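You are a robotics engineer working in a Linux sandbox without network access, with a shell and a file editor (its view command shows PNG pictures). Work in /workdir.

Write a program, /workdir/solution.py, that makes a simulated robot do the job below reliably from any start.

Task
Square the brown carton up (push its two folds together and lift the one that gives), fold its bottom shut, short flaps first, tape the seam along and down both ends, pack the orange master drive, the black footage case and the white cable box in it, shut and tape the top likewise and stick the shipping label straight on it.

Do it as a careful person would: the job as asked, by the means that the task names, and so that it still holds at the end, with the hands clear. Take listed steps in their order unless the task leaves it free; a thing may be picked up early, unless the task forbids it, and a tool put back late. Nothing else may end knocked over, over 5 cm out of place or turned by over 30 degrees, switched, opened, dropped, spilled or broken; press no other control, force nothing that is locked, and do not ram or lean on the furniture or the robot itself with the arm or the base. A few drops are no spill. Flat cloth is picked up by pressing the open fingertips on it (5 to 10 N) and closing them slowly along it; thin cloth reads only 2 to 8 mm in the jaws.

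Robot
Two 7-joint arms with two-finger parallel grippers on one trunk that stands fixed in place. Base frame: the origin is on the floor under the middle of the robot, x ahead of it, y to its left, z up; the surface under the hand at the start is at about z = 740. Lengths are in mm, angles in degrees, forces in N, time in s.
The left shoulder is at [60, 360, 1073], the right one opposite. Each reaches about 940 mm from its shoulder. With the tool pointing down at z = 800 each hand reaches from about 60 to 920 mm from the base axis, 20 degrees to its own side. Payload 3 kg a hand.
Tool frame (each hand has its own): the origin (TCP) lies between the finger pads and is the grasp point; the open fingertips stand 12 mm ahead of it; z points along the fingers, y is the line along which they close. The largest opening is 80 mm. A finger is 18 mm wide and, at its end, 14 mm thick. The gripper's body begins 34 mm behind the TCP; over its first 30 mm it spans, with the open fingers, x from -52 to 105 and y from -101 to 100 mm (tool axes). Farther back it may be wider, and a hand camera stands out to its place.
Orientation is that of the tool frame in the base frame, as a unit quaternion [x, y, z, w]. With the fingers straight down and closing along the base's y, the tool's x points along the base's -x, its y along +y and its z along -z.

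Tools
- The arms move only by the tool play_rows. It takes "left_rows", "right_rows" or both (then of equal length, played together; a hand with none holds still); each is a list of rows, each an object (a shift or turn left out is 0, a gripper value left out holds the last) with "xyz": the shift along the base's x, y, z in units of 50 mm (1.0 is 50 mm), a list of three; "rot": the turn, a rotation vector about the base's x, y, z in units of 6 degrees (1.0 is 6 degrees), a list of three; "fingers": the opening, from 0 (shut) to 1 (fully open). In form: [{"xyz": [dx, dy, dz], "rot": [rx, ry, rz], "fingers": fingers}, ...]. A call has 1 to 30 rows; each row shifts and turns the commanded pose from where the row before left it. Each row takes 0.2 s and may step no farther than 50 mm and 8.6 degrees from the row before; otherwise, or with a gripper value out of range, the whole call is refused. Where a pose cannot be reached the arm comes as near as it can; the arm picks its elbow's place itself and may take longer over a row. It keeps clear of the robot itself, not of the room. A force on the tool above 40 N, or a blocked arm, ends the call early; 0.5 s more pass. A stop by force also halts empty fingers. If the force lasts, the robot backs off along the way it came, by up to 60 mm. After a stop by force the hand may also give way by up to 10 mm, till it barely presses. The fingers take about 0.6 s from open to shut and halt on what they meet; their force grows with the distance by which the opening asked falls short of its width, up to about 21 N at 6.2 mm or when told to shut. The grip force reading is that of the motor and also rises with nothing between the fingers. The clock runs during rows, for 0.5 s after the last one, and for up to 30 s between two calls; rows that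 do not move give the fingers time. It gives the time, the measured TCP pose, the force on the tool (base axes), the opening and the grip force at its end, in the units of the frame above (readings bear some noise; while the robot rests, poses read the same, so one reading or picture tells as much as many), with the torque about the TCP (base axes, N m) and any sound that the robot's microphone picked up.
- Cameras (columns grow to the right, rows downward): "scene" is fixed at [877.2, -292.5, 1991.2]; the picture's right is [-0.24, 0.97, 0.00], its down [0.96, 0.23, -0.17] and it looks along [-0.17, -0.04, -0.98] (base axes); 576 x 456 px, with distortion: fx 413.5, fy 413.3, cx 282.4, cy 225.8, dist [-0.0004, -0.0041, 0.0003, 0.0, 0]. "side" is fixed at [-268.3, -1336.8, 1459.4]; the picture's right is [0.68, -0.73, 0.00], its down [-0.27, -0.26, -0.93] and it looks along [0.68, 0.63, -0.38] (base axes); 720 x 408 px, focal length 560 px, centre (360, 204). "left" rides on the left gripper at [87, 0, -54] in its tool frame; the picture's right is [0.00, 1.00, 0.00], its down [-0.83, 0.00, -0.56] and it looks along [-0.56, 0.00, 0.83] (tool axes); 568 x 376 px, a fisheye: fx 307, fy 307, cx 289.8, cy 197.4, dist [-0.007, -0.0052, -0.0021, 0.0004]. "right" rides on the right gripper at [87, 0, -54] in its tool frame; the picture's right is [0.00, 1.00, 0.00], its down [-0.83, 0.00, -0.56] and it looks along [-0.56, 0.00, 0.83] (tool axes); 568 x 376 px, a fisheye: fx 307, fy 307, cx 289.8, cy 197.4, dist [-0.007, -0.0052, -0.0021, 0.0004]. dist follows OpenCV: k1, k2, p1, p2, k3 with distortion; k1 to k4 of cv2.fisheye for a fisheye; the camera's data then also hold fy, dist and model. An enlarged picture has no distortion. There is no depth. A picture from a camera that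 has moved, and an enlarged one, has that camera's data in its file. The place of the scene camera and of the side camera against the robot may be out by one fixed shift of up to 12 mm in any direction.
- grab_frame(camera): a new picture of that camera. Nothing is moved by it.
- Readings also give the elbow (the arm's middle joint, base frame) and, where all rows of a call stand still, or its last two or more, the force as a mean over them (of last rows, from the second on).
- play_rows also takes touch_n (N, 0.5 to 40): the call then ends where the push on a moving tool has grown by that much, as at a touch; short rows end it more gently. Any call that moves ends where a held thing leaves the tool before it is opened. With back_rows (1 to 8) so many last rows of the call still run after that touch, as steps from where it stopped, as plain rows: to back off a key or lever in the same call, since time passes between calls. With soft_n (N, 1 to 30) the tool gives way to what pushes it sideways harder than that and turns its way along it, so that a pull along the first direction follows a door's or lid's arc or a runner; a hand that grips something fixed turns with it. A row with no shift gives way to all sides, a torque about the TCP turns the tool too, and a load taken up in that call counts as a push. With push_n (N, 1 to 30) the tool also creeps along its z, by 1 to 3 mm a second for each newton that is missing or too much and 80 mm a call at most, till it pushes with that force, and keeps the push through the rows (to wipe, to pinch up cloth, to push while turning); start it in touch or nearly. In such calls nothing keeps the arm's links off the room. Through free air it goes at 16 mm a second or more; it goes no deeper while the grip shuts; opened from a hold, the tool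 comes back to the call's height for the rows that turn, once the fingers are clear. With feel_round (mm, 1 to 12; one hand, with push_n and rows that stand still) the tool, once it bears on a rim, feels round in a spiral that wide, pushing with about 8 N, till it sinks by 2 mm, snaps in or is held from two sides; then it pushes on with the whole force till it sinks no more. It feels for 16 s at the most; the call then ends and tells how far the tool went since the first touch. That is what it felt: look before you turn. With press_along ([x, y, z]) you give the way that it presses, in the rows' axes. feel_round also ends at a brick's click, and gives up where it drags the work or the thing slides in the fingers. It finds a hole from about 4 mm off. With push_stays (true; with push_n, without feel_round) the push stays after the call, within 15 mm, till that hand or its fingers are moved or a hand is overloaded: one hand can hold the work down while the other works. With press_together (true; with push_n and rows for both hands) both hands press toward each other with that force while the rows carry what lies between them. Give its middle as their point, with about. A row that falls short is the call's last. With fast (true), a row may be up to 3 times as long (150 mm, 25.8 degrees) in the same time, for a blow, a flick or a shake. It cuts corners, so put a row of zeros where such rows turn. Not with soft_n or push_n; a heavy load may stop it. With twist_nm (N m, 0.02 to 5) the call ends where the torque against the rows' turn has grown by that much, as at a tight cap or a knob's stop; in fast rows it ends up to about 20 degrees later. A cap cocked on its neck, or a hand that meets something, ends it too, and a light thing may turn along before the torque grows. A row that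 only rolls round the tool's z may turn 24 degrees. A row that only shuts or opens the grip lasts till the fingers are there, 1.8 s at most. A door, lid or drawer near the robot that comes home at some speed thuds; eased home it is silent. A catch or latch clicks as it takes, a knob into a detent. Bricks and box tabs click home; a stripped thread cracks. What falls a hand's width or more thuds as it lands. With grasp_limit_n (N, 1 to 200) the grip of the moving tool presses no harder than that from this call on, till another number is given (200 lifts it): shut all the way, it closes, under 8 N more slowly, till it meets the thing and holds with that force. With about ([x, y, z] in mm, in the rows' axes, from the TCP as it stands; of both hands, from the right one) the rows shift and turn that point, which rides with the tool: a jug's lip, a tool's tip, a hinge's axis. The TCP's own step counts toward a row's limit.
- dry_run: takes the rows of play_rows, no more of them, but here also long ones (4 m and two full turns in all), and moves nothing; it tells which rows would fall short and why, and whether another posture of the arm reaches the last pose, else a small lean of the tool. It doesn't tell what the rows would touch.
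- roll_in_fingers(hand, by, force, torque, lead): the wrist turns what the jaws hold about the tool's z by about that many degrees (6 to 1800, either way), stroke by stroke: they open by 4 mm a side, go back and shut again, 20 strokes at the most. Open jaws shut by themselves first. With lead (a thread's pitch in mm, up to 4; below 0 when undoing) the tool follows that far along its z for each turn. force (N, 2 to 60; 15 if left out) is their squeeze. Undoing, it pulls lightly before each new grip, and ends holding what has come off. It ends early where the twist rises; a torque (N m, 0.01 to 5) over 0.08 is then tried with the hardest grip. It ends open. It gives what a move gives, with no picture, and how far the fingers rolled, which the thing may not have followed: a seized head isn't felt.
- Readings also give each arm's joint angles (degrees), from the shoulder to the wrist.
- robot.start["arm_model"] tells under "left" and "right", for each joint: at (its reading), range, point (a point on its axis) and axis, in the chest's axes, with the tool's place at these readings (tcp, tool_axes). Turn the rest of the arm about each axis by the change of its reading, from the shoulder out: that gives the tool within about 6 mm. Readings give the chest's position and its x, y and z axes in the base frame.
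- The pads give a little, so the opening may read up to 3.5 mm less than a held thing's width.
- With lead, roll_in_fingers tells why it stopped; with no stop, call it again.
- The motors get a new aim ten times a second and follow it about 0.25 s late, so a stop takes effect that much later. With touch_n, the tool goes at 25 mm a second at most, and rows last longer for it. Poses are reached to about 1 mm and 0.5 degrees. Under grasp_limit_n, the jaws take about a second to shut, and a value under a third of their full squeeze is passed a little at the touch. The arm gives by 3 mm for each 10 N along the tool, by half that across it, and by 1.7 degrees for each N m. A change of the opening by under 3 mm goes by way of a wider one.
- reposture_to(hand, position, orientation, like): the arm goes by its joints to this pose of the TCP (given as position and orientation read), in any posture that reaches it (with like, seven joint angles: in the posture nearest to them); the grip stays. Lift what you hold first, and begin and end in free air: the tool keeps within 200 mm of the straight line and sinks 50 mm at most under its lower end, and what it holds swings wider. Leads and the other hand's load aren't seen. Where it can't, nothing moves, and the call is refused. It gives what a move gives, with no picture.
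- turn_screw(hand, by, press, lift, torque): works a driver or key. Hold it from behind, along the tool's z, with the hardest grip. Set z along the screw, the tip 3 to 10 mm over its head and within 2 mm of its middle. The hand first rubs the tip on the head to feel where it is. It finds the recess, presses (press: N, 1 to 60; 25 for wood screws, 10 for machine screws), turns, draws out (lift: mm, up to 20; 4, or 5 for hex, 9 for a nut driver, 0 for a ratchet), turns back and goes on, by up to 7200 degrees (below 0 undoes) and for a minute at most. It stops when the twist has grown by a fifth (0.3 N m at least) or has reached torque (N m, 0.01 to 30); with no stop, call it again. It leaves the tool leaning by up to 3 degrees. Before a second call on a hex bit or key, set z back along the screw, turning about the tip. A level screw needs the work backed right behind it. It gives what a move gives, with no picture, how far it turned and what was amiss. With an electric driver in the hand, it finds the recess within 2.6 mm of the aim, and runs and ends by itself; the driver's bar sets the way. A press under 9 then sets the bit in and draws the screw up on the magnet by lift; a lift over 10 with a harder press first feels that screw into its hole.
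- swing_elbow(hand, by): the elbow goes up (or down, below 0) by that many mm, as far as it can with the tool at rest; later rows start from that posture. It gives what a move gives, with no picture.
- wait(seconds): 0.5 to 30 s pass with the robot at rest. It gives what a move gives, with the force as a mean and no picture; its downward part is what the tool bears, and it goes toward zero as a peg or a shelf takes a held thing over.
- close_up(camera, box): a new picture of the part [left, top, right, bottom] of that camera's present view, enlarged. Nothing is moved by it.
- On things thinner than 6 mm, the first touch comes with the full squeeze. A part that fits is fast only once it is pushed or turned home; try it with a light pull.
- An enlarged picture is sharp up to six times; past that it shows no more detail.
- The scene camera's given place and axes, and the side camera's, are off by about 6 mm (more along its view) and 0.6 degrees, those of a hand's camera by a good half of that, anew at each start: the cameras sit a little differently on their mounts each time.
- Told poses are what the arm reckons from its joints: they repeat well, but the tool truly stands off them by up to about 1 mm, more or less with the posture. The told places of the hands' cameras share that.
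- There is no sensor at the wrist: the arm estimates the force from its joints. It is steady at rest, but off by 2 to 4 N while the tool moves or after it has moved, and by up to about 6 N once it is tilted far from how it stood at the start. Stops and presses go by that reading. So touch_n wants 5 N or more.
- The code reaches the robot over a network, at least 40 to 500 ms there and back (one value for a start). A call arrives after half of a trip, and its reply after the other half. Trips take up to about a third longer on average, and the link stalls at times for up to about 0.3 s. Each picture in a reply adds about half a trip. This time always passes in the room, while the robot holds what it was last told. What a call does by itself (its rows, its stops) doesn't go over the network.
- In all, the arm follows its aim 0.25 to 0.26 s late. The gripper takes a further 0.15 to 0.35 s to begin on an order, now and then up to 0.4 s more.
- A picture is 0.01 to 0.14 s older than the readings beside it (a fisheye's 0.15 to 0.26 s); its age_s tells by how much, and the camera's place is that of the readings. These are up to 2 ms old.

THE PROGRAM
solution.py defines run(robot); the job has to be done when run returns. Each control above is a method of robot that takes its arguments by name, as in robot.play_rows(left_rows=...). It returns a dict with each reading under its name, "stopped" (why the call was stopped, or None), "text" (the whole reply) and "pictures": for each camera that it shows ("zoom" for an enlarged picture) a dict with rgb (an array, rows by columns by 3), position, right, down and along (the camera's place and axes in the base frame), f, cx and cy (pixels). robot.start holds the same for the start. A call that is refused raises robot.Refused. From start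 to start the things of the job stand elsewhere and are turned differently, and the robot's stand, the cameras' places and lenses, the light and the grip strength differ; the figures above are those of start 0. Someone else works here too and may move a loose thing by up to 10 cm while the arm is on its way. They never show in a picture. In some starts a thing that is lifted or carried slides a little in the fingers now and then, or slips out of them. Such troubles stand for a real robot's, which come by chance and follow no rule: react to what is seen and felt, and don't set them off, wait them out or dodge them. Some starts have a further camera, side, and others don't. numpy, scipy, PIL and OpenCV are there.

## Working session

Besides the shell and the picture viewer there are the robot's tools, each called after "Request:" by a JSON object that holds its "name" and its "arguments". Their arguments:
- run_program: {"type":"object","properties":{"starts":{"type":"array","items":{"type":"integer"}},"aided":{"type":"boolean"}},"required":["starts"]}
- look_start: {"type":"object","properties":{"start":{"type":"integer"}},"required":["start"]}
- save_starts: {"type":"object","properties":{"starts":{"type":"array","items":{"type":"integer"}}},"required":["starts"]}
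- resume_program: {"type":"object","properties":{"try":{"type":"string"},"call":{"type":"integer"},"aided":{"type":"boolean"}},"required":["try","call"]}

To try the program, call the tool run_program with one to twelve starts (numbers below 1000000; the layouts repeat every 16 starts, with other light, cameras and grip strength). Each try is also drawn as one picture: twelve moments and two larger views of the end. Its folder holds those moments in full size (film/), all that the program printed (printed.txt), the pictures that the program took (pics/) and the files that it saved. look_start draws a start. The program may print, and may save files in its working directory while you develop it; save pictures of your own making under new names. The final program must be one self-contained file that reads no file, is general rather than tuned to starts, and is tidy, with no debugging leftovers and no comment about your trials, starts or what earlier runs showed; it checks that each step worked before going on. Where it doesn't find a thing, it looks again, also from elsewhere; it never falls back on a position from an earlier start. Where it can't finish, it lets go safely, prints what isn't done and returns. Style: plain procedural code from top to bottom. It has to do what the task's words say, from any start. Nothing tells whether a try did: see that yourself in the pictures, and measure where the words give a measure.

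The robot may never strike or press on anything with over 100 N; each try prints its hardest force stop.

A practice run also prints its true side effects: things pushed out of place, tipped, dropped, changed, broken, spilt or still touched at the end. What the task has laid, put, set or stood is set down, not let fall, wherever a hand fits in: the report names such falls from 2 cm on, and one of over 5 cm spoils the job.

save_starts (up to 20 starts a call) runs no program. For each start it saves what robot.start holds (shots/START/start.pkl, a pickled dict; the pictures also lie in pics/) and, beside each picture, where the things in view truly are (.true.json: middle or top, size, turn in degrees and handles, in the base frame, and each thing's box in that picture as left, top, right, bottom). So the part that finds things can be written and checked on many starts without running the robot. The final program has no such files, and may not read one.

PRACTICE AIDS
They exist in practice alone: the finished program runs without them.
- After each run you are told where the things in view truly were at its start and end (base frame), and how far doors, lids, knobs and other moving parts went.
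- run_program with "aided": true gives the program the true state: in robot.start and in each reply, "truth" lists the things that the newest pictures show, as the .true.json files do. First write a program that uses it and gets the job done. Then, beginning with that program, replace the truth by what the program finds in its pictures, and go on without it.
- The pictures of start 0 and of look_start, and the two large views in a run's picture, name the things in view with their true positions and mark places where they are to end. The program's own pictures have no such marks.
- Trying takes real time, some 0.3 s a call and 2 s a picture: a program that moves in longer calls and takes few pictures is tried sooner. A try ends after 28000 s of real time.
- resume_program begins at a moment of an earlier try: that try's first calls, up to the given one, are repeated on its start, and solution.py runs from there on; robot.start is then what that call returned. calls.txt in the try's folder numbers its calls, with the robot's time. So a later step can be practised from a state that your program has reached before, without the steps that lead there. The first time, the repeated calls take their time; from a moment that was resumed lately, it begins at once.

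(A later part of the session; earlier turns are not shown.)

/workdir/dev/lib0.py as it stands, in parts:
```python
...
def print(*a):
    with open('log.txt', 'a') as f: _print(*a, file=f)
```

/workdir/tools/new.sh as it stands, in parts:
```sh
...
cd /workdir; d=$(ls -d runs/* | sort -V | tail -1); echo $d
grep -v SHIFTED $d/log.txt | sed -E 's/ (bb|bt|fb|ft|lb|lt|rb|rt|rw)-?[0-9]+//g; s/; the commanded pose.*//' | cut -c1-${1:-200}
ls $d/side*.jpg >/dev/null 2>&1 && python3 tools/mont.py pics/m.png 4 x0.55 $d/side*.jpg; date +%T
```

```bash
cd /workdir && for s in 48 42; do echo "## $s"; grep -E "\] (held|pressed|mid|side reach|top |near|down [0-9]|cut)|snap|^heard" runs/047_start$s/log.txt | sed -E 's/ q[-0-9,]+//g; s/ (bt|ft|lt|rt|rw)-?[0-9]+//g' | cut -c1-170 | head -42; done
```

```text
## 48
[119] held |l 520,-283,947 d-0,-0,8 F1,0,13 o75 bb90 fb90 lb91 rb91 
[129] pressed 7 |l 519,-283,947 d-1,-0,8 F-1,1,10 o76 |r 754,-235,1062 d3,0,-0 e1.7 F6,1,-5 o23 bb90 fb90 lb91 rb91 rip1
[134] mid |l 519,-283,947 d-1,-0,8 F-1,1,10 o76 |r 609,-271,1117 d2,-0,4 e1.6 F1,1,8 o23 bb90 fb90 lb91 rb91 rip4
[136] side reach 168.8 |l 574,-196,947 d-0,-0,8 F1,1,13 o76 |r 609,-271,1117 d2,-1,4 e1.5 F1,1,9 o23 bb90 fb90 lb91 rb91 rip4
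[138] top 3 |r 392,-326,1087 d1,-2,3 e0.9 F1,-0,-0 o22 bb90 fb90 lb91 rb91 rip7
   [139] extra {'heard': 'snap'}
[139] near |l 574,-196,947 d0,-1,8 F0,2,11 o76 |r 286,-352,930 d2,-2,3 F1,-0,-4 o22 bb90 fb90 lb91 rb91 rip7
[140] down 6 37  |r 294,-350,928 d10,-1,3 F-4,-1,-4 o22 bb90 fb90 lb91 rb91 rip7
[141] down 6 37 rip |r 296,-349,892 d12,0,3 F-4,0,-4 o22 bb90 fb90 lb91 rb91 rip8
heard rrrrrrrsnapr
[143] cut 45 wall -10.4 |r 373,-327,1031 F-3,-1,-5 o22 bb90 fb90 lb91 rb91 
   [144] extra {'heard': 'snap'}
[144] cut 38 wall -10.4 |r 393,-322,1043 e0.9 F-7,-1,-3 o22 bb90 fb90 lb91 rb91 
rips 0 snaps 1
[202] held |l 522,-279,947 d1,-1,8 F1,2,12 o76 bb90 fb90 lb91 rb91 
[212] pressed 7 |l 520,-279,947 d-1,-1,8 F-1,-0,12 o76 |r 753,-226,1062 e1.7 F6,1,-6 o23 bb90 fb90 lb91 rb91 rip1
[217] mid |l 520,-279,947 d-1,-1,8 F-0,-0,10 o76 |r 608,-264,1117 d0,-0,4 e1.5 F2,0,8 o23 bb90 fb90 lb91 rb91 rip5
[219] side reach 169.0 |l 574,-190,947 d0,-0,8 F0,1,12 o76 |r 608,-264,1117 d0,1,4 e1.4 F2,0,8 o23 bb90 fb90 lb91 rb91 rip5
[221] top 4 |r 393,-319,1088 d1,1,3 F1,-0,-2 o22 bb90 fb90 lb91 rb91 rip10
[222] near |l 574,-191,947 d0,-1,8 F1,1,12 o76 |r 286,-347,931 d1,1,3 F0,-0,-5 o22 bb90 fb90 lb91 rb91 rip10
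[223] down 7 37 rip |r 295,-344,930 d9,4,4 F-4,-1,-6 o22 bb90 fb90 lb91 rb91 rip11
[224] down 7 37 rip, rip |r 298,-343,892 d12,5,4 F-6,-2,-4 o22 bb90 fb90 lb91 rb91 rip13
heard rrrrrrrrrrrrr
[226] cut 45 wall -9.2 |r 376,-324,1032 e0.9 F-3,-2,-5 o22 bb90 fb90 lb91 rb91 
   [227] extra {'heard': 'snap'}
[227] cut 38 wall -9.2 |r 395,-320,1044 e1.0 F-6,-3,-2 o22 bb90 fb90 lb91 rb91 
rips 0 snaps 1
## 42
[136] held |l 520,-288,947 d-0,-1,8 F3,-2,13 o75 bb90 fb90 lb92 rb93 
[146] pressed 7 |l 520,-288,947 d-1,-1,8 F-0,-0,14 o76 |r 753,-234,1063 d2,-1,1 e1.7 F7,2,-5 o23 bb90 fb90 lb92 rb93 rip1
[151] mid |l 520,-288,947 d-1,-1,8 F2,-2,11 o76 |r 608,-272,1117 d1,-0,4 e1.5 F2,2,9 o22 bb90 fb90 lb92 rb93 rip5
[153] side reach 168.6 |l 572,-199,947 d1,-0,8 F1,-1,14 o76 |r 608,-272,1117 d1,-0,4 e1.3 F2,0,10 o22 bb90 fb90 lb92 rb93 rip5
[155] top 6 |r 393,-332,1087 d1,-1,3 F1,1,-0 o22 bb90 fb90 lb92 rb93 rip12
[156] near |l 572,-199,947 d1,-0,8 F4,1,14 o76 |r 288,-361,931 d1,-1,3 F1,1,-4 o22 bb90 fb90 lb92 rb93 rip12
[157] down 6 37 rip |r 294,-359,929 d7,1,3 F-2,1,-5 o22 bb90 fb90 lb92 rb93 rip13
[158] down 6 37 rip, rip |r 296,-358,892 d9,2,3 F-4,1,-3 o22 bb90 fb90 lb92 rb93 rip15
heard rrrrrrrrrrrrrrr
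[160] cut 45 wall -12.9 |r 373,-336,1032 e1.1 F-3,-0,-5 o22 bb90 fb90 lb92 rb93 
   [161] extra {'heard': 'snap'}
[161] cut 38 wall -12.9 |r 392,-331,1043 e1.2 F-6,-1,-2 o22 bb90 fb90 lb92 rb93 
rips 0 snaps 1
[366] held |l 484,-316,863 d-0,-1,7 F2,1,11 o75 bb90 fb90 lb90 rb90 
[376] pressed 7 |l 484,-317,863 d-0,-2,7 F2,0,12 o76 |r 707,-232,980 d2,0,1 e1.8 F7,3,-3 o23 bb90 fb90 rb90 rip2
[381] mid |l 484,-317,863 d-0,-2,7 F1,-2,12 o76 |r 570,-290,1033 d2,-0,2 e1.5 F2,2,9 o22 bb90 fb90 rb90 rip5
[383] side reach 167.4 |l 524,-221,863 d1,0,7 F0,4,13 o76 |r 570,-290,1033 d2,-0,2 e0.8 F1,2,11 o22 bb90 lb90 rip5
[385] top 6 |r 365,-377,1004 d2,-3,5 F1,2,-3 o22 bb90 lb90 rip8
[386] near |l 525,-221,863 d1,-1,7 F4,0,10 o76 |r 264,-418,849 d2,-2,4 F1,0,-2 o22 bb90 lb90 rip8
   [387] extra {'heard': 'snap, rip'}
[387] down 6 38 snap, rip |r 270,-415,848 d8,1,5 F-5,-2,-0 o22 bb90 lb90 rip9
[388] down 6 38 rip, rip |r 271,-415,810 d9,1,4 F-4,-1,-2 o22 bb90 lb90 rip11
heard rrrrrrrrsnaprrr
[390] cut 45 wall -13.5 |r 344,-382,948 e0.8 F-2,-0,-3 o22 bb90 lb90 
   [391] extra {'heard': 'snap'}
[391] cut 38 wall -13.5 |r 362,-375,958 e1.1 F-4,-3,-1 o22 bb90 lb90 
rips 0 snaps 1
[449] held |l 485,-315,864 d0,-1,8 F4,2,8 o76 bb90 fb90 lb90 rb90 
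[459] pressed 7 |l 484,-316,863 d-1,-2,7 F3,-2,10 o76 |r 705,-228,980 d-0,2,1 e1.7 F6,2,-3 o23 bb90 fb90 lb90 rb90 rip2
[464] mid |l 484,-316,863 d-1,-2,7 F3,-2,10 o76 |r 568,-286,1033 d-0,1,3 e0.9 F2,2,8 o22 bb90 fb90 lb90 rb90 rip5
[466] side reach 168.2 |l 524,-219,863 d0,0,7 F2,2,11 o76 |r 568,-287,1033 d-1,1,3 F2,2,6 o22 bb90 lb90 rb90 rip6
   [468] extra {'heard': 'snap'}
[468] top 5 |r 365,-373,1004 d1,2,4 F2,3,-2 o22 bb90 lb90 rb90 rip7
[469] near |l 524,-220,863 d1,-0,7 F3,2,10 o76 |r 264,-415,849 d1,2,4 F0,2,-3 o22 bb90 lb90 rb90 rip7
[470] down 6 38 rip |r 268,-414,848 d5,4,5 F-6,-1,-1 o22 bb90 lb90 rb90 rip8
[471] down 6 38 rip, rip |r 268,-414,810 d5,4,5 F-3,-0,-1 o22 bb90 lb90 rb90 rip10
heard rrrrrrrsnaprrr
[473] cut 45 wall -15.5 |r 343,-383,948 e1.0 F-2,-1,-3 o22 bb90 lb90 rb90 
   [474] extra {'heard': 'snap'}
[474] cut 38 wall -15.5 |r 361,-376,959 e1.2 F-5,-2,-2 o22 bb90 lb90 rb90 
rips 0 snaps 1
[532] held |l 485,-315,863 d0,-0,7 F0,6,12 o76 bb90 fb90 lb90 rb90 
```

```bash
cd /workdir && cat tools/pics.py tools/mont.py; ls runs/047_start48/pics | sed -n '1,200p' | tr '\n' ' ' | cut -c1-1500; sed -n 125,175p runs/047_start48/calls.txt | cut -c1-100
```

```text
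"""loads a run's pictures as views of the solution"""
import json,glob,os,pickle,sys
os.makedirs('/tmp/mock',exist_ok=True); os.chdir('/tmp/mock')
exec(open('/workdir/solution.py').read())
def load_state(run,n=None):
    f=sorted(glob.glob(f'/workdir/runs/{run}/state*.pkl'),key=os.path.getmtime)[-1] if n is None else f'/workdir/runs/{run}/state{n}.pkl'
    state.update(pickle.load(open(f,'rb'))[0])
def pic(run,n):
    f=glob.glob(f'/workdir/runs/{run}/pics/{n:03d}_*.png')[0]; c=json.load(open(f[:-4]+'.json')); c['position']=np.array(c['position']); c['rgb']=cv2.imread(f)[...,::-1]
    return as_view(c,state['correction'] if c['position'][2]>1600 else np.zeros(6))
def names(run): return [os.path.basename(f)[:-4] for f in sorted(glob.glob(f'/workdir/runs/{run}/pics/*.png'))]
def by_call(run,n):
    """the newest picture taken up to call n"""
    k=sum(l.split()[-1] in('grab_frame','close_up') for l in open(f'/workdir/runs/{run}/calls.txt').readlines()[n:])
    return pic(run,int([x for x in names(run) if not x.startswith('000')][-k-1][:3]))
#!/usr/bin/env python3
"""mont.py out cols files... : montage"""
import sys
from PIL import Image, ImageDraw
out, cols = sys.argv[1], int(sys.argv[2]); fs = sys.argv[3:]
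sc = 1.0
if fs[0].startswith('x'): sc=float(fs[0][1:]); fs=fs[1:]
ims=[Image.open(f).convert('RGB') for f in fs]
ims=[i.resize((int(i.width*sc),int(i.height*sc)),Image.LANCZOS) if sc!=1 else i for i in ims]
w=max(i.width for i in ims); h=max(i.height for i in ims)
W=Image.new('RGB',(cols*w,((len(ims)+cols-1)//cols)*h))
for k,(i,f) in enumerate(zip(ims,fs)):
    ImageDraw.Draw(i).text((3,3),f.split('/')[-1][:-4],fill=(255,255,0))
    W.paste(i,((k%cols)*w,(k//cols)*h))
W.save(out)
000_left.json 000_left.png 000_right.json 000_right.png 000_scene.json 000_scene.png 000_side.json 000_side.png 005_scene.json 005_scene.png 009_zoom.json 009_zoom.png 011_zoom.json 011_zoom.png 014_zoom.json 014_zoom.png 016_zoom.json 016_zoom.png 018_zoom.json 018_zoom.png 021_zoom.json 021_zoom.png 025_scene.json 025_scene.png 026_zoom.json 026_zoom.png 027_zoom.json 027_zoom.png 028_zoom.json 028_zoom.png 029_zoom.json 029_zoom.png 030_zoom.json 030_zoom.png 032_zoom.json 032_zoom.png 035_scene.json 035_scene.png 066_scene.json 066_scene.png 067_zoom.json 067_zoom.png 068_zoom.json 068_zoom.png 073_scene.json 073_scene.png 085_scene.json 085_scene.png 086_zoom.json 086_zoom.png 087_zoom.json 087_zoom.png 089_scene.json 089_scene.png 107_scene.json 107_scene.png 108_zoom.json 108_zoom.png 110_scene.json 110_scene.png 119_scene.json 119_scene.png 120_zoom.json 120_zoom.png 122_scene.json 122_scene.png 137_scene.json 137_scene.png 138_zoom.json 138_zoom.png 139_zoom.json 139_zoom.png 140_zoom.json 140_zoom.png 144_scene.json 144_scene.png 147_scene.json 147_scene.png 188_scene.json 188_scene.png 189_zoom.json 189_zoom.png 192_right.json 192_right.png 193_zoom.json 193_zoom.png 196_right.json 196_right.png 197_zoom.json 197_zoom.png 200_right.json 200_right.png 201_zoom.json 201_zoom.png 203_side.json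 203_side.png 212_scene.json 212_scene.png 213_zoom.json 213_zoom.png 214_zoom.json 214_zoom.png 217_right.json 217_right.png 218_zoom.json 218_zoom.png 221_right.json 221_right.
125 280.9 s play_rows
126 284.4 s play_rows
127 291.0 s play_rows
128 293.0 s play_rows
129 296.5 s play_rows
130 299.1 s play_rows
131 305.9 s play_rows
132 307.0 s play_rows
133 308.6 s play_rows
134 310.9 s play_rows
135 314.1 s play_rows
136 317.0 s play_rows
137 323.6 s play_rows
138 326.1 s play_rows
139 331.4 s play_rows
140 333.6 s play_rows
141 336.2 s play_rows
142 339.6 s play_rows
143 341.3 s play_rows
144 342.6 s play_rows
145 344.8 s play_rows
146 348.2 s play_rows
147 349.6 s play_rows
148 352.8 s reposture_to
149 355.1 s play_rows
150 356.7 s play_rows
151 359.4 s play_rows
152 361.0 s play_rows
153 363.5 s play_rows
154 368.9 s play_rows
155 369.8 s reposture_to
156 371.4 s reposture_to
157 371.5 s grab_frame
158 371.7 s close_up
159 375.1 s play_rows
160 378.2 s play_rows
161 378.3 s grab_frame
162 378.7 s close_up
163 379.8 s play_rows
164 381.6 s play_rows
165 381.8 s grab_frame
166 382.0 s close_up
167 383.2 s play_rows
168 388.6 s play_rows
169 388.8 s grab_frame
170 389.0 s close_up
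171 390.1 s play_rows
172 390.3 s grab_frame
173 391.2 s play_rows
174 392.6 s play_rows
175 393.7 s play_rows
```

```bash
cd /workdir && sed -n '/def run_tape/,/put_back/p' src_041/f_tape.py | sed -n '24,60p'; for r in 041 047; do for d in runs/${r}_*; do echo -n "${d#runs/}: "; grep -E "\] (pressed|mid|side|top|near)" $d/log.txt | sed -E 's/.*\] (\w+).*\|r [-0-9,]+ (d[-0-9,]+ )?(e[0-9.]+ )?F[-0-9]+,[-0-9]+,([-0-9]+).*rip([0-9]+).*/\1:F\4,r\5/' | tr '\n' ' ' | sed 's/pressed/|/g' | cut -c1-260; echo; done; done
```

```text
    roller((-20, 70, 0, -180), (60, 50, 0), (end + 10, 35, 0), (end + 32, 10, -4), (end + 24, -46, -4), step=25, turn=6)
    state['heard'] = ''
    for depth in (7, 14, 22, 32):
        roller((end - depth, -47, -4), (end - depth, -38, -4), step=3)
        if 'rip' in state['heard']:
            break
    note(f'pressed {depth}', q=True)  #D
    require('rip' in state['heard'], 'the tape did not take on the far end')
    roller((end - depth, -14, -4), (end + 8, -6, -2), step=4)
    roller((end + 13, 6, 12), (end + 12, 9, 30), (end, 16, 35), (end - 14, 7, 35), step=4, turn=4)
    roller((70, 7, 30), (15, 10, 12), step=6)
    note('mid')  #D
    reach[0] += measured('right')[0][2] - gun_pose(15, ROLLER_RADIUS, 12)[0][2]

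    go('left', moved(on_both, 40 * Z), moved(on_both, rot(Z, spot[2]) @ (-20, 90, 50)), moved(on_one, 25 * Z), step=25)
    go('left', moved(on_one, -8 * Z), step=3)
    note(f'side reach {reach[0]:.1f}', q=True)  #D
    roller((-40, 8, 30), (10 - end, 7, 45), step=6, turn=3)
    roller((-end - 6, 13, 55), (-end - 16, 5, 66), (-end - 20, -5, 88), (-end - 22, -10, 100), step=10, turn=4)
    note('near', q=True)  #D
    inward = dict(push_n=float(np.clip(7 - force('right') @ along, 3, 14)), press_along=along.tolist())
    for stroke, step in ((2, 0.25), (36, 4)):
        n = len(state['heard'])  #D
        shift('right', -stroke * Z, step=step, **inward)
        note(f"down {inward['push_n']:.0f} " + state['heard'][n:], 'r'); dbg_gun()  #D
    state['aim']['right'] = measured('right')
    wall = (measured('right')[0] - gun_pose(0, -48, 100)[0]) @ along

    dbg('heard', state['heard'].replace('rip', 'r').replace(', ', ''))  #D
    state['heard'] = ''
    roller((wall - 1, -48, 87), (wall - 1, -48, 73), (wall, -48, 60), step=10, turn=4)
    for depth, lean in ((2, 45), (4, 38), (6, 30)):
        if 'snap' not in state['heard']:
            roller((wall + depth, -48, lean), step=10, turn=4)
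            note(f'cut {lean} wall {wall + end:.1f}', 'r')  #D
    roller((wall - 35, -46, 40), step=6)
    roller((wall - 40, 40, 28), (-100, 30, 0, -220), step=30, turn=6)
041_start16: |:F-9,r1 mid:F4,r4 side:F5,r4 near:F-9,r12 |:F-10,r1 mid:F4,r5 side:F3,r6 near:F-8,r11 

041_start23: |:F-6,r1 mid:F9,r5 side:F9,r5 near:F-6,r13 

041_start25: |:F1,r1 mid:F12,r4 side:F15,r4 near:F-0,r13 |:F-3,r3 mid:F13,r6 side:F14,r6 near:F-1,r12 |:F-3,r1 mid:F10,r5 side:F12,r5 near:F0,r11 

041_start27: |:F-5,r1 mid:F11,r4 side:F12,r4 near:F-1,r13 

041_start28: |:F-4,r1 mid:F8,r4 side:F8,r4 near:F-4,r12 |:F-5,r1 mid:F8,r5 side:F9,r5 near:F-4,r10 |:F-5,r1 mid:F12,r5 side:F11,r6 near:F-4,r11 

041_start29: |:F-3,r1 mid:F13,r4 side:F13,r4 near:F-3,r11 |:F-1,r1 mid:F12,r4 side:F12,r4 near:F-2,r10 

041_start30: |:F-3,r1 mid:F10,r4 side:F9,r4 near:F-1,r11 |:F-4,r1 mid:F12,r5 side:F11,r5 near:F-2,r11 

041_start31: |:F-4,r1 mid:F13,r5 side:F14,r5 near:F-3,r12 |:F-5,r1 mid:F12,r4 side:F13,r4 near:F-3,r11 

041_start33: |:F-5,r1 mid:F8,r5 side:F9,r5 near:F-5,r12 |:F-5,r1 mid:F7,r5 side:F6,r5 near:F-4,r11 

041_start35: |:F-6,r1 mid:F7,r5 side:F9,r5 near:F-4,r11 |:F-8,r1 mid:F9,r5 side:F11,r5 near:F-4,r12 

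041_start40: |:F-7,r1 mid:F7,r4 side:F8,r4 near:F-6,r12 |:F-7,r3 mid:F7,r6 side:F8,r6 near:F-4,r12 

041_start42: |:F-6,r1 mid:F8,r5 side:F9,r5 near:F-3,r12 |:F-4,r1 mid:F8,r5 side:F9,r5 near:F-3,r7 

047_start23: |:F-6,r1 mid:F9,r5 side:F8,r5 top:F0,r10 near:F-5,r10 |:F-7,r1 mid:F8,r5 side:F8,r5 top:F-4,r12 near:F-7,r12 

047_start25: |:F-1,r1 mid:F13,r4 side:F14,r5 top:F3,r9 near:F1,r9 |:F-1,r1 mid:F17,r4 side:F18,r4 top:F-0,r8 near:F-1,r8 |:F-2,r1 mid:F15,r5 side:F15,r5 top:F1,r8 near:F-1,r8 

047_start27: |:F-4,r1 mid:F15,r4 side:F16,r4 top:F-4,r7 near:F-1,r7 |:F-5,r1 mid:F16,r3 side:F17,r3 top:F-3,r6 near:F-2,r6 |:F-4,r1 mid:F16,r3 side:F17,r3 top:F0,r6 near:F-2,r6 

047_start29: |:F-3,r1 mid:F17,r4 side:F16,r4 top:F1,r6 near:F-3,r6 |:F-2,r1 mid:F16,r4 side:F17,r4 top:F1,r6 near:F-0,r7 |:F-2,r1 mid:F14,r4 side:F15,r4 top:F-0,r8 near:F-0,r8 |:F-3,r1 mid:F16,r5 side:F19,r5 top:F-2,r6 near:F0,r6 |:F-4,r1 mid:F22,r4 side:F22,r4 top:F-0,r9 

047_start31: |:F-3,r1 mid:F10,r5 side:F12,r5 top:F-2,r7 near:F-3,r7 

047_start33: |:F-6,r1 mid:F9,r5 side:F9,r5 top:F-1,r11 near:F-5,r11 |:F-4,r2 mid:F11,r5 side:F10,r5 top:F-4,r9 near:F-4,r9 

047_start42: |:F-5,r1 mid:F9,r5 side:F10,r5 top:F-0,r12 near:F-4,r12 |:F-3,r2 mid:F9,r5 side:F11,r5 top:F-3,r8 near:F-2,r8 |:F-3,r2 mid:F8,r5 side:F6,r6 top:F-2,r7 near:F-3,r7 |:F-4,r2 mid:F13,r5 side:F12,r5 top:F-3,r7 near:F-2,r7 

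047_start48: |:F-5,r1 mid:F8,r4 side:F9,r4 top:F-0,r7 near:F-4,r7 |:F-6,r1 mid:F8,r5 side:F8,r5 top:F-2,r10 near:F-5,r10 

047_start50: |:F-5,r1 mid:F9,r5 side:F9,r5 top:F-3,r10 near:F-5,r10 |:F-6,r1 mid:F11,r5 side:F11,r5 top:F-2,r10 near:F-4,r11 

047_start52: |:F-4,r1 mid:F15,r4 side:F15,r4 top:F3,r10 near:F-4,r10 |:F-5,r1 mid:F13,r5 side:F14,r5 top:F1,r10 near:F-4,r10 
```

```bash
cd /workdir && c() { sed -E 's/ (bb|bt|fb|ft|lb|lt|rb|rt|rw)-?[0-9]+//g; s/; the commanded pose[^<]*//' | cut -c1-230; }; echo "## 48"; sed -n '/^== 8/,$p' runs/047_start48/log.txt | head -12 | c; echo "## 29"; grep -B8 -A6 "^   \[427\]" runs/047_start29/log.txt | c; echo "## 25"; grep -B3 -A8 "^   \[433\] STOP" runs/047_start25/log.txt | c;  echo "## 27"; grep -B3 -A8 "^   \[127\] STOP" runs/047_start27/log.txt | c; echo "## 31"; grep -A14 "^   \[148\] STOP" runs/047_start31/log.txt | c; echo "## 33"; sed -n '/^== 11/,$p' runs/047_start33/log.txt | head -16 | c
```

```text
## 48
== 8 pack the white cable box [call 344] t=769.4 real=1019
[348] carton 562.2,-176.7,31.3,-3.8 c0.26 yaw -148.0 or:-1,-14,759/1 bl:0,-11,782/1 
   white 611,-128,-60 c0.62 err 96.4,-389.7,59
spot white cable box [ 611.4 -127.7  -60. ] [640.1  34.8 -60. ] -87 -176
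drag white cable box [ 611.4 -127.7  -60. ] [640.1  34.8 -60. ] 60 35
   [351] STOP stopped in row 30 (left hand): the force on the tool passed its limit at 40 N (the readings are from after the stop); th
RETRY [351] Unfinished('stopped in row 30 (left hand): the force on the tool passed its limit at 40 N (the readings are from after the stop)< move:168 < drag_item:1301 < move_item_aside:1336 < pack_item:1402 < succeeds:1540
[351] then |l 616,-123,913 F2,0,5 q3,52,43,83,3,52,90 |r 150,-740,1121 F1,-0,-1 o50 q-76,-30,-0,141,0,69,-2 
[361] carton 561.9,-176.3,31.6,-4.1 c0.26 yaw -148.0 or:-0,-14,759/0 bl:0,-12,782/0 
   white 610,-127,-58 c0.63 err 94.7,-389.2,61
spot white cable box [ 609.7 -127.2  -58.4] [692.2  15.7 -58.4] -87 -152
drag white cable box [ 609.7 -127.2  -58.4] [692.2  15.7 -58.4] 60 35
## 29
[415] carton 512.1,-220.0,32.0,-2.5 c0.30 yaw -148.0 
   orang 400,-0,2 c0.87 err 0.4,-0.0,-0
   black 498,297,86 c0.45 err 2.1,-0.3,0
   white 541,184,-28 c0.65 err 0.8,-0.5,-0
   hand sees 0.96
[423] grasp |l 411,1,765 F2,2,-1 o56 
[424] over |l 526,-242,982 F2,0,-3 o56 q-105,-55,139,58,33,80,-18 
[426] low |l 524,-238,782 F1,1,-4 o56 q-107,-72,141,55,40,70,-19 
   [427] extra {'the left forearm leant on something, up to 11 N': ''}
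[427] down |l 524,-239,769 d1,-0,3 F1,2,-4 o56 
   [428] extra {'the left forearm leant on something, up to 10 N': ''}
   [429] extra {'the left forearm leant on something, up to 7 N': ''}
   inside [2812.  448.]
== 7 pack the black footage case [call 432] t=1060.7 real=1346
[436] carton 512.6,-220.1,31.9,-2.4 c0.29 yaw -148.0 or:1,-11,759/0 
## 25
[426] held |l 444,-336,863 d1,-1,7 F1,-3,10 o75 q61,52,4,76,-43,39,81 
   [431-432] SHIFTED red tape gun by 3,-3,0 to 557,-672,773 yaw 13.0 tilt 0
[432] grasp |r 533,-695,769 F1,2,-0 o22 
   [433] STOP stopped in row 8 (right hand): the held thing left the tool
RETRY [433] Unfinished('stopped in row 8 (right hand): the held thing left the tool< move:168 < go:174 < take_gun:1128 < run_tape:1152 < tape_seam:1235 < succeeds:1540
[433] then |l 443,-336,868 F1,-4,5 o76 q61,51,4,76,-43,40,80 |r 531,-696,930 F-1,-1,1 q-49,16,14,120,-6,44,-44 
   [432-434] SHIFTED red tape gun by -11,-23,0 to 546,-695,773 yaw 17.0 tilt 0
[443] carton 509.2,-310.6,20.8,-1.4 c0.24,0.25 yaw -159.0 or:2,-12,758/1 bl:3,-8,781/0 wh:2,-10,809/0 
[444] gun 0:512,-728,18 c0.46 -90:509,-711,28 c0.29 180:418,-757,198 c0.27 
fetch (0, 0) 0 0 12
[449] grasp |r 515,-726,768 F2,1,1 o22 
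[452] set |r 520,-697,769 F1,-1,1 o22 q-45,34,8,121,-10,25,-41 
## 27
   [124-125] SHIFTED red tape gun by 5,0,0 to 558,-650,773 yaw 10.0 tilt 0
[126] grasp |r 534,-670,769 F-2,2,-1 o22 
   [126-127] SHIFTED red tape gun by -11,-12,0 to 547,-662,773 yaw 13.0 tilt 0
   [127] STOP stopped in row 8 (right hand): the held thing left the tool
RETRY [127] Unfinished('stopped in row 8 (right hand): the held thing left the tool< move:168 < go:174 < take_gun:1128 < run_tape:1152 < tape_seam:1235 < succeeds:1540
[127] then |l 523,-286,951 F3,0,7 o76 q55,42,2,83,-33,35,60 |r 532,-670,924 F-2,0,2 q-48,15,15,124,-6,42,-40 
[137] carton 587.3,-267.9,13.3,3.3 c0.27,0.28 yaw 13.0 
[138] gun 0:515,-687,13 c0.46 90:516,-689,12 c0.28 -90:510,-688,12 c0.25 
[143] held |l 516,-282,947 d0,-1,8 F1,0,12 o75 q50,40,7,85,-39,34,62 
   [147-148] SHIFTED red tape gun by 4,1,0 to 551,-661,773 yaw 13.0 tilt 0
[149] grasp |r 528,-683,768 F-1,-0,-2 o22 
[153] pressed 7 |l 515,-282,947 d-0,-1,8 F-1,0,13 o76 q51,40,7,85,-39,34,62 |r 747,-236,1061 e1.5 F4,5,-4 o23 q-23,51,23,71,64,99,64 rip1
## 31
   [148] STOP stopped in row 3 (right hand): the held thing left the tool
RETRY [148] Unfinished('stopped in row 3 (right hand): the held thing left the tool< move:168 < go:174 < shift:178 < run_tape:1197 < tape_seam:1235 < succeeds:1540
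[148] then |l 572,-168,1026 F-2,1,3 o76 q10,31,39,98,-9,34,-28 |r 584,-504,1132 F1,3,2 q-45,35,13,84,57,129,54 
[158] carton 591.8,-270.1,16.1,1.9 c0.30,0.27 yaw 16.0 
   [158] LOW handle 0.57
[159] gun -90:690,-469,203 c0.64 90:698,-481,212 c0.34 180:698,-483,216 c0.28 
fetch (-90, 21) 0 0 12
   [147-160] SHIFTED red tape gun by 48,22,-272 to 650,-482,793 yaw -158.0 tilt 90
   [163-164] SHIFTED red tape gun by 2,-4,0 to 652,-486,793 yaw -157.0 tilt 90
[164] grasp |r 618,-499,832 F-0,1,1 o54 
   [167] extra {'right hand out of reach, approached as far as the arm can': 'row 10 (row 10: joint 1 at its end (1 is at the shoulder); short by 12.0 mm and 4.0 degrees)'}
RETRY [167] Unfinished('right hand out of reach, approached as far as the arm can') require:113 < move:168 < go:174 < fetch_gun:1065 < ready_gun:1105 < tape_seam:1226 < succeeds:1540
[167] then |l 150,740,1120 F-0,-0,1 q-76,-30,-1,141,-1,69,-1 |r 638,-554,985 F0,2,-4 o54 q-164,-72,95,73,78,131,-79 
   [169] extra {'right hand out of reach, approached as far as the arm can': 'row 1 (row 1: joint 1 at its end (1 is at the shoulder); short by 8.0 mm and 0.0 degrees)'}
[182] carton 591.9,-270.2,16.1,1.8 c0.30,0.27 yaw 16.0 
## 33
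== 11 stick the label on [call 446] t=988.0 real=1258
[450] carton 457.7,-336.5,22.3,-3.6 c0.25 yaw -158.0 or:1,-13,758/-0 bl:1,-11,781/-0 wh:3,-12,809/-0 
[455] under |l 539,40,825 F-5,-3,-1 o24 q26,26,9,127,-115,29,51 
   [455-456] SHIFTED shipping label by 4,0,11 to 589,40,830 yaw -90.0 tilt 0
   [456-457] SHIFTED shipping label by 3,0,3 to 592,40,833 yaw -90.0 tilt 0
[457] grasp |l 542,41,844 F-2,-3,0 
   label {'centre': [592.0, 40.0, 833.0], 'yaw': -90.0, 'tilt': 0, 'foot_top_z': [819.0, 846.0]} in carton [267.1 297.3 833. ] -22.3
[460] peeled |l 427,40,932 F-4,-4,-1 q34,1,16,149,-108,45,56 
in hand [54.3 -0.5 -0.9 13.5] 0.4758947157546906
   label {'centre': [467.0, 40.0, 898.0], 'yaw': -90.0, 'tilt': 43, 'foot_top_z': [861.0, 934.0]} in carton [151.5 344.8 898. ] -22.3
   [464] extra {'left hand out of reach, approached as far as the arm can': 'row 15 (row 15: the arm would meet the other arm; short by 15.0 mm and 1.0 degrees)'}
   [465] extra {'left hand out of reach, approached as far as the arm can': 'row 1 (row 1: the arm would meet the other arm; short by 18.0 mm and 1.0 degrees)'}
   [466] extra {'left hand out of reach, approached as far as the arm can': 'row 1 (row 1: the arm would meet the other arm; short by 18.0 mm and 1.0 degrees)'}
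   [467] extra {'left hand out of reach, approached as far as the arm can': 'row 1 (row 1: the arm would meet the other arm; short by 18.0 mm and 1.0 degrees)'}
RETRY [467] Unfinished('the left hand was stopped') require:113 < carry_label:1425 < lay_label:1469 < stick_label:1506 < succeeds:1540
[467] then |l 453,-237,965 F-5,-2,-0 q53,41,22,87,-77,81,34 |r 150,-740,1120 F-0,1,1 q-76,-30,-0,141,-0,69,-2 
```

```bash
cd /workdir
python3 - <<'E'
from PIL import Image
import glob
ims=[]
for s in (25,27,31):
    fs=sorted(glob.glob(f'/workdir/runs/047_start{s}/film/*'))
    print(s,[f.split('/')[-1] for f in fs][-4:])
    im=Image.open(f'/workdir/runs/047_start{s}/film.png'); print(im.size)
    ims.append(im.crop((0,int(im.height*0.6),im.width,im.height)))
W=Image.new('RGB',(ims[0].width,sum(i.height for i in ims)))
y=0
for i in ims: W.paste(i,(0,y)); y+=i.height
W.thumbnail((1100,1300)); W.save('pics/m.png')
E
```

```text
25 ['08_1118s.png', '09_1274s.png', '10_1512s.png', '11_1551s.png']
(1280, 1000)
27 ['08_542s.png', '09_642s.png', '10_682s.png', '11_786s.png']
(1280, 1000)
31 ['08_331s.png', '09_435s.png', '10_467s.png', '11_521s.png']
(1280, 1000)
```

View /workdir/pics/m.png

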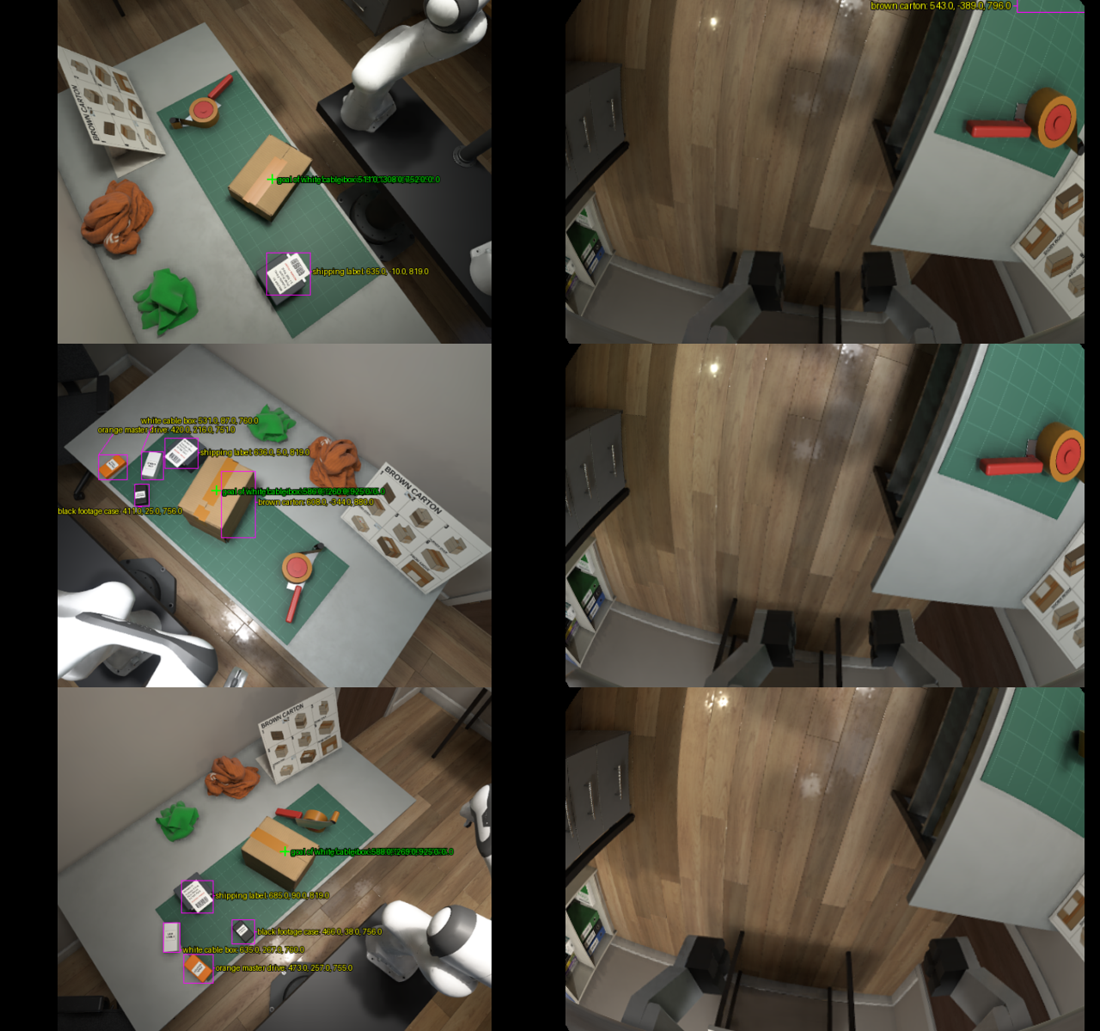

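```bash
cd /workdir && cat tools/ed.py && grep -h "^spot" runs/04[017]_*/log.txt | awk '{print $(NF-1), $NF}' | sort | uniq -c | tr '\n' ';' && cat tools/mock.py
```

```text
"""from ed import *: rep(file, old, new) / span(file, start, end, new)"""
def rep(f, old, new, n=1):
    p='/workdir/'+(f if '/' in f else 'src/'+f+('' if f.endswith('.py') else '.py')); s=open(p).read()
    assert s.count(old)>=1 and (n==0 or s.count(old)==n), (f, s.count(old), old[:60])
    open(p,'w').write(s.replace(old,new))
def span(f, start, end, new):
    p='/workdir/'+(f if '/' in f else 'src/'+f+('' if f.endswith('.py') else '.py')); s=open(p).read()
    a=s.index(start); b=s.index(end,a+1) if end else len(s)
    open(p,'w').write(s[:a]+new+s[b:])
      2 -11 30;      1 -12 30;      2 -15 30;      2 -16 30;      1 -2 30;      2 -20 30;      1 -22 30;      1 -25 30;      1 -3 30;      1 -4 30;      1 -86 -151;      2 -87 -152;      1 -87 -176;      1 1 -7;      1 1 -8;      1 1 4;      4 14 15;      6 15 15;"""runs the steps on a kinematic stand-in: finds python errors and reach problems"""
import sys,os,pickle; sys.path.insert(0,'/workdir/tools')
import kin, layouts
os.makedirs('/tmp/mock',exist_ok=True); os.chdir('/tmp/mock')
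exec(open('/workdir/solution.py').read())
class Robot:
    class Refused(Exception): pass
    def __init__(s):
        s.q={h:kin.A[h]['at'].copy() for h in SIDE}; s.c={h:kin.fk(h,s.q[h]) for h in SIDE}; s.o=dict.fromkeys(SIDE,80); s.t=0; s.start=s.reply(); s.said=set()
    def reply(s):
        r={'stopped':None,'time':round(s.t)}
        for h in SIDE: r.update({h+'_position':s.c[h][0],h+'_orientation':Rotation.from_matrix(s.c[h][1]).as_quat(),h+'_wrist_force':[0,0,0],h+'_wrist_torque':[0,0,0],h+'_opening':s.o[h],h+'_joint angles':s.q[h]})
        return r
    def bad(s,h,what):
        f=sys._getframe()
        while f.f_code.co_name in('bad','play_rows','reposture_to','call','move','go','shift','touch','reposture','roller','fingers'): f=f.f_back
        k=(h,D['step'])
        if k not in s.said: s.said.add(k); print(f"   {D['step']} {f.f_code.co_name}:{f.f_lineno} {h} {what} at {fm(s.c[h][0])} q {fm(s.q[h])}")
    def play_rows(s,**k):
        for h in SIDE:
            for row in k.get(h+'_rows',[]):
                p,R=s.c[h]; assert np.linalg.norm(row['xyz'])<=1.0001 and np.linalg.norm(row['rot'])*6<=8.6
                s.c[h]=(p+np.array(row['xyz'])*50,Rotation.from_rotvec(np.array(row['rot'])*6,degrees=True).as_matrix()@R)
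                if 'fingers' in row: s.o[h]=row['fingers']*80; assert 0<=row['fingers']<=1
                s.q[h],ok=kin.ik(h,*s.c[h],s.q[h],centre=0.15,it=8)
                if not ok: s.q[h],ok=kin.ik(h,*s.c[h],s.q[h],it=30)
                if not ok: s.bad(h,'unreachable')
                if 'gun' in state and D['step'] not in(6,7,8) and s.c[h][0][2]<1000 and not(D['step'] in(4,10) and h=='right' and s.c[h][1][2,2]<-.9) and not(D['step']==11 and h=='left'):
                    for what,B in(('feeder',fixtures()[:2]),('gun',fixtures()[2:]*('right' not in state['held'])),('items',item_blocks()*(D['step']>1))):
                        c=clearance(hand_points(s.c[h],s.o[h]),B)
                        if c<8:
                            f=sys._getframe()
                            while f.f_code.co_name in('play_rows','call','move','go','shift','touch','roller','fingers'): f=f.f_back
                            k2=f"{D['step']} {f.f_code.co_name}:{f.f_lineno} {h[0]} {what}"; CL[k2]=min(CL.get(k2,99),round(c))
        s.t+=0.7+0.2*len(k.get('left_rows') or k['right_rows']); return s.reply()
    def reposture_to(s,hand,position,orientation,like):
        s.c[hand]=(np.array(position),Rotation.from_quat(orientation).as_matrix()); s.q[hand],ok=kin.ik(hand,*s.c[hand],like,it=100); s.t+=2
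        if not ok: s.bad(hand,'no posture')
        return s.reply()
    def grab_frame(s,camera):
        p,R=s.c.get(camera,(vec(880,-290,1940),DOWN))
        return {'pictures':{camera:dict(rgb=NOISE,position=p+R@(87,0,-54),right=R@Y,down=R@(-.83,0,-.56),along=R@(-.56,0,.83),f=307,cx=284,cy=188)}}
    def close_up(s,camera,box): return {'pictures':{'zoom':s.grab_frame(camera)['pictures'][camera]}}
NOISE=np.random.randint(0,255,(376,568,3),np.uint8)
def require(c,t): pass
def nothing(*a,**k): pass
dbg_label=check_item=check_unmoved=dbg_inside=dbg_fit=nothing
def find_gun(): park()
find_label=find_items=find_flat_carton=find_gun
def dbg(*a):
    if a[0] in('drag','spot') or 'CRASH' in a[0] or VERBOSE: print('  ',*a)
def dbg_step(n,name): D['step']=n; return n in STEPSET or n==0
_drag=drag_flat_carton
def drag_flat_carton(route): _drag(route); state['carton']=route[-1]; print('   flat drag')
def find_carton(*shapes): park(); state['skew']=0; return True
def look_round():
    T=layouts.load(L); sp=lambda n,a:vec(*T[n]['centre'][:2],T[n]['yaw']+a); park()
    state['mat']=m=sp('green packing mat',90); state['label']=sp('shipping label',90)
    state['gun']=vec(*at(m,(-24,-371,0))[:2],11); c=sp('brown carton',0); state['carton']=vec(*at(c,(85,0,0))[:2],c[2])
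    for n in ITEMS: state['items'][n]=sp(n,90); state['prints'][n]=state['prints']['label']=NOISE[:49,:49,0].astype(np.float32)
    print(L,'work',work_spot(),'pack',packing_spot(),round(np.linalg.norm(packing_spot()[:2]-SHOULDER['left'])))
STEPS[0]=('look',look_round)
VERBOSE='-v' in sys.argv
STEPSET=eval(sys.argv[2]) if len(sys.argv)>2 else range(99)
for L in eval(sys.argv[1]):
    CL={}; r=Robot(); run(r); CL and print('   close',CL)
print('sim time',round(r.t))
```

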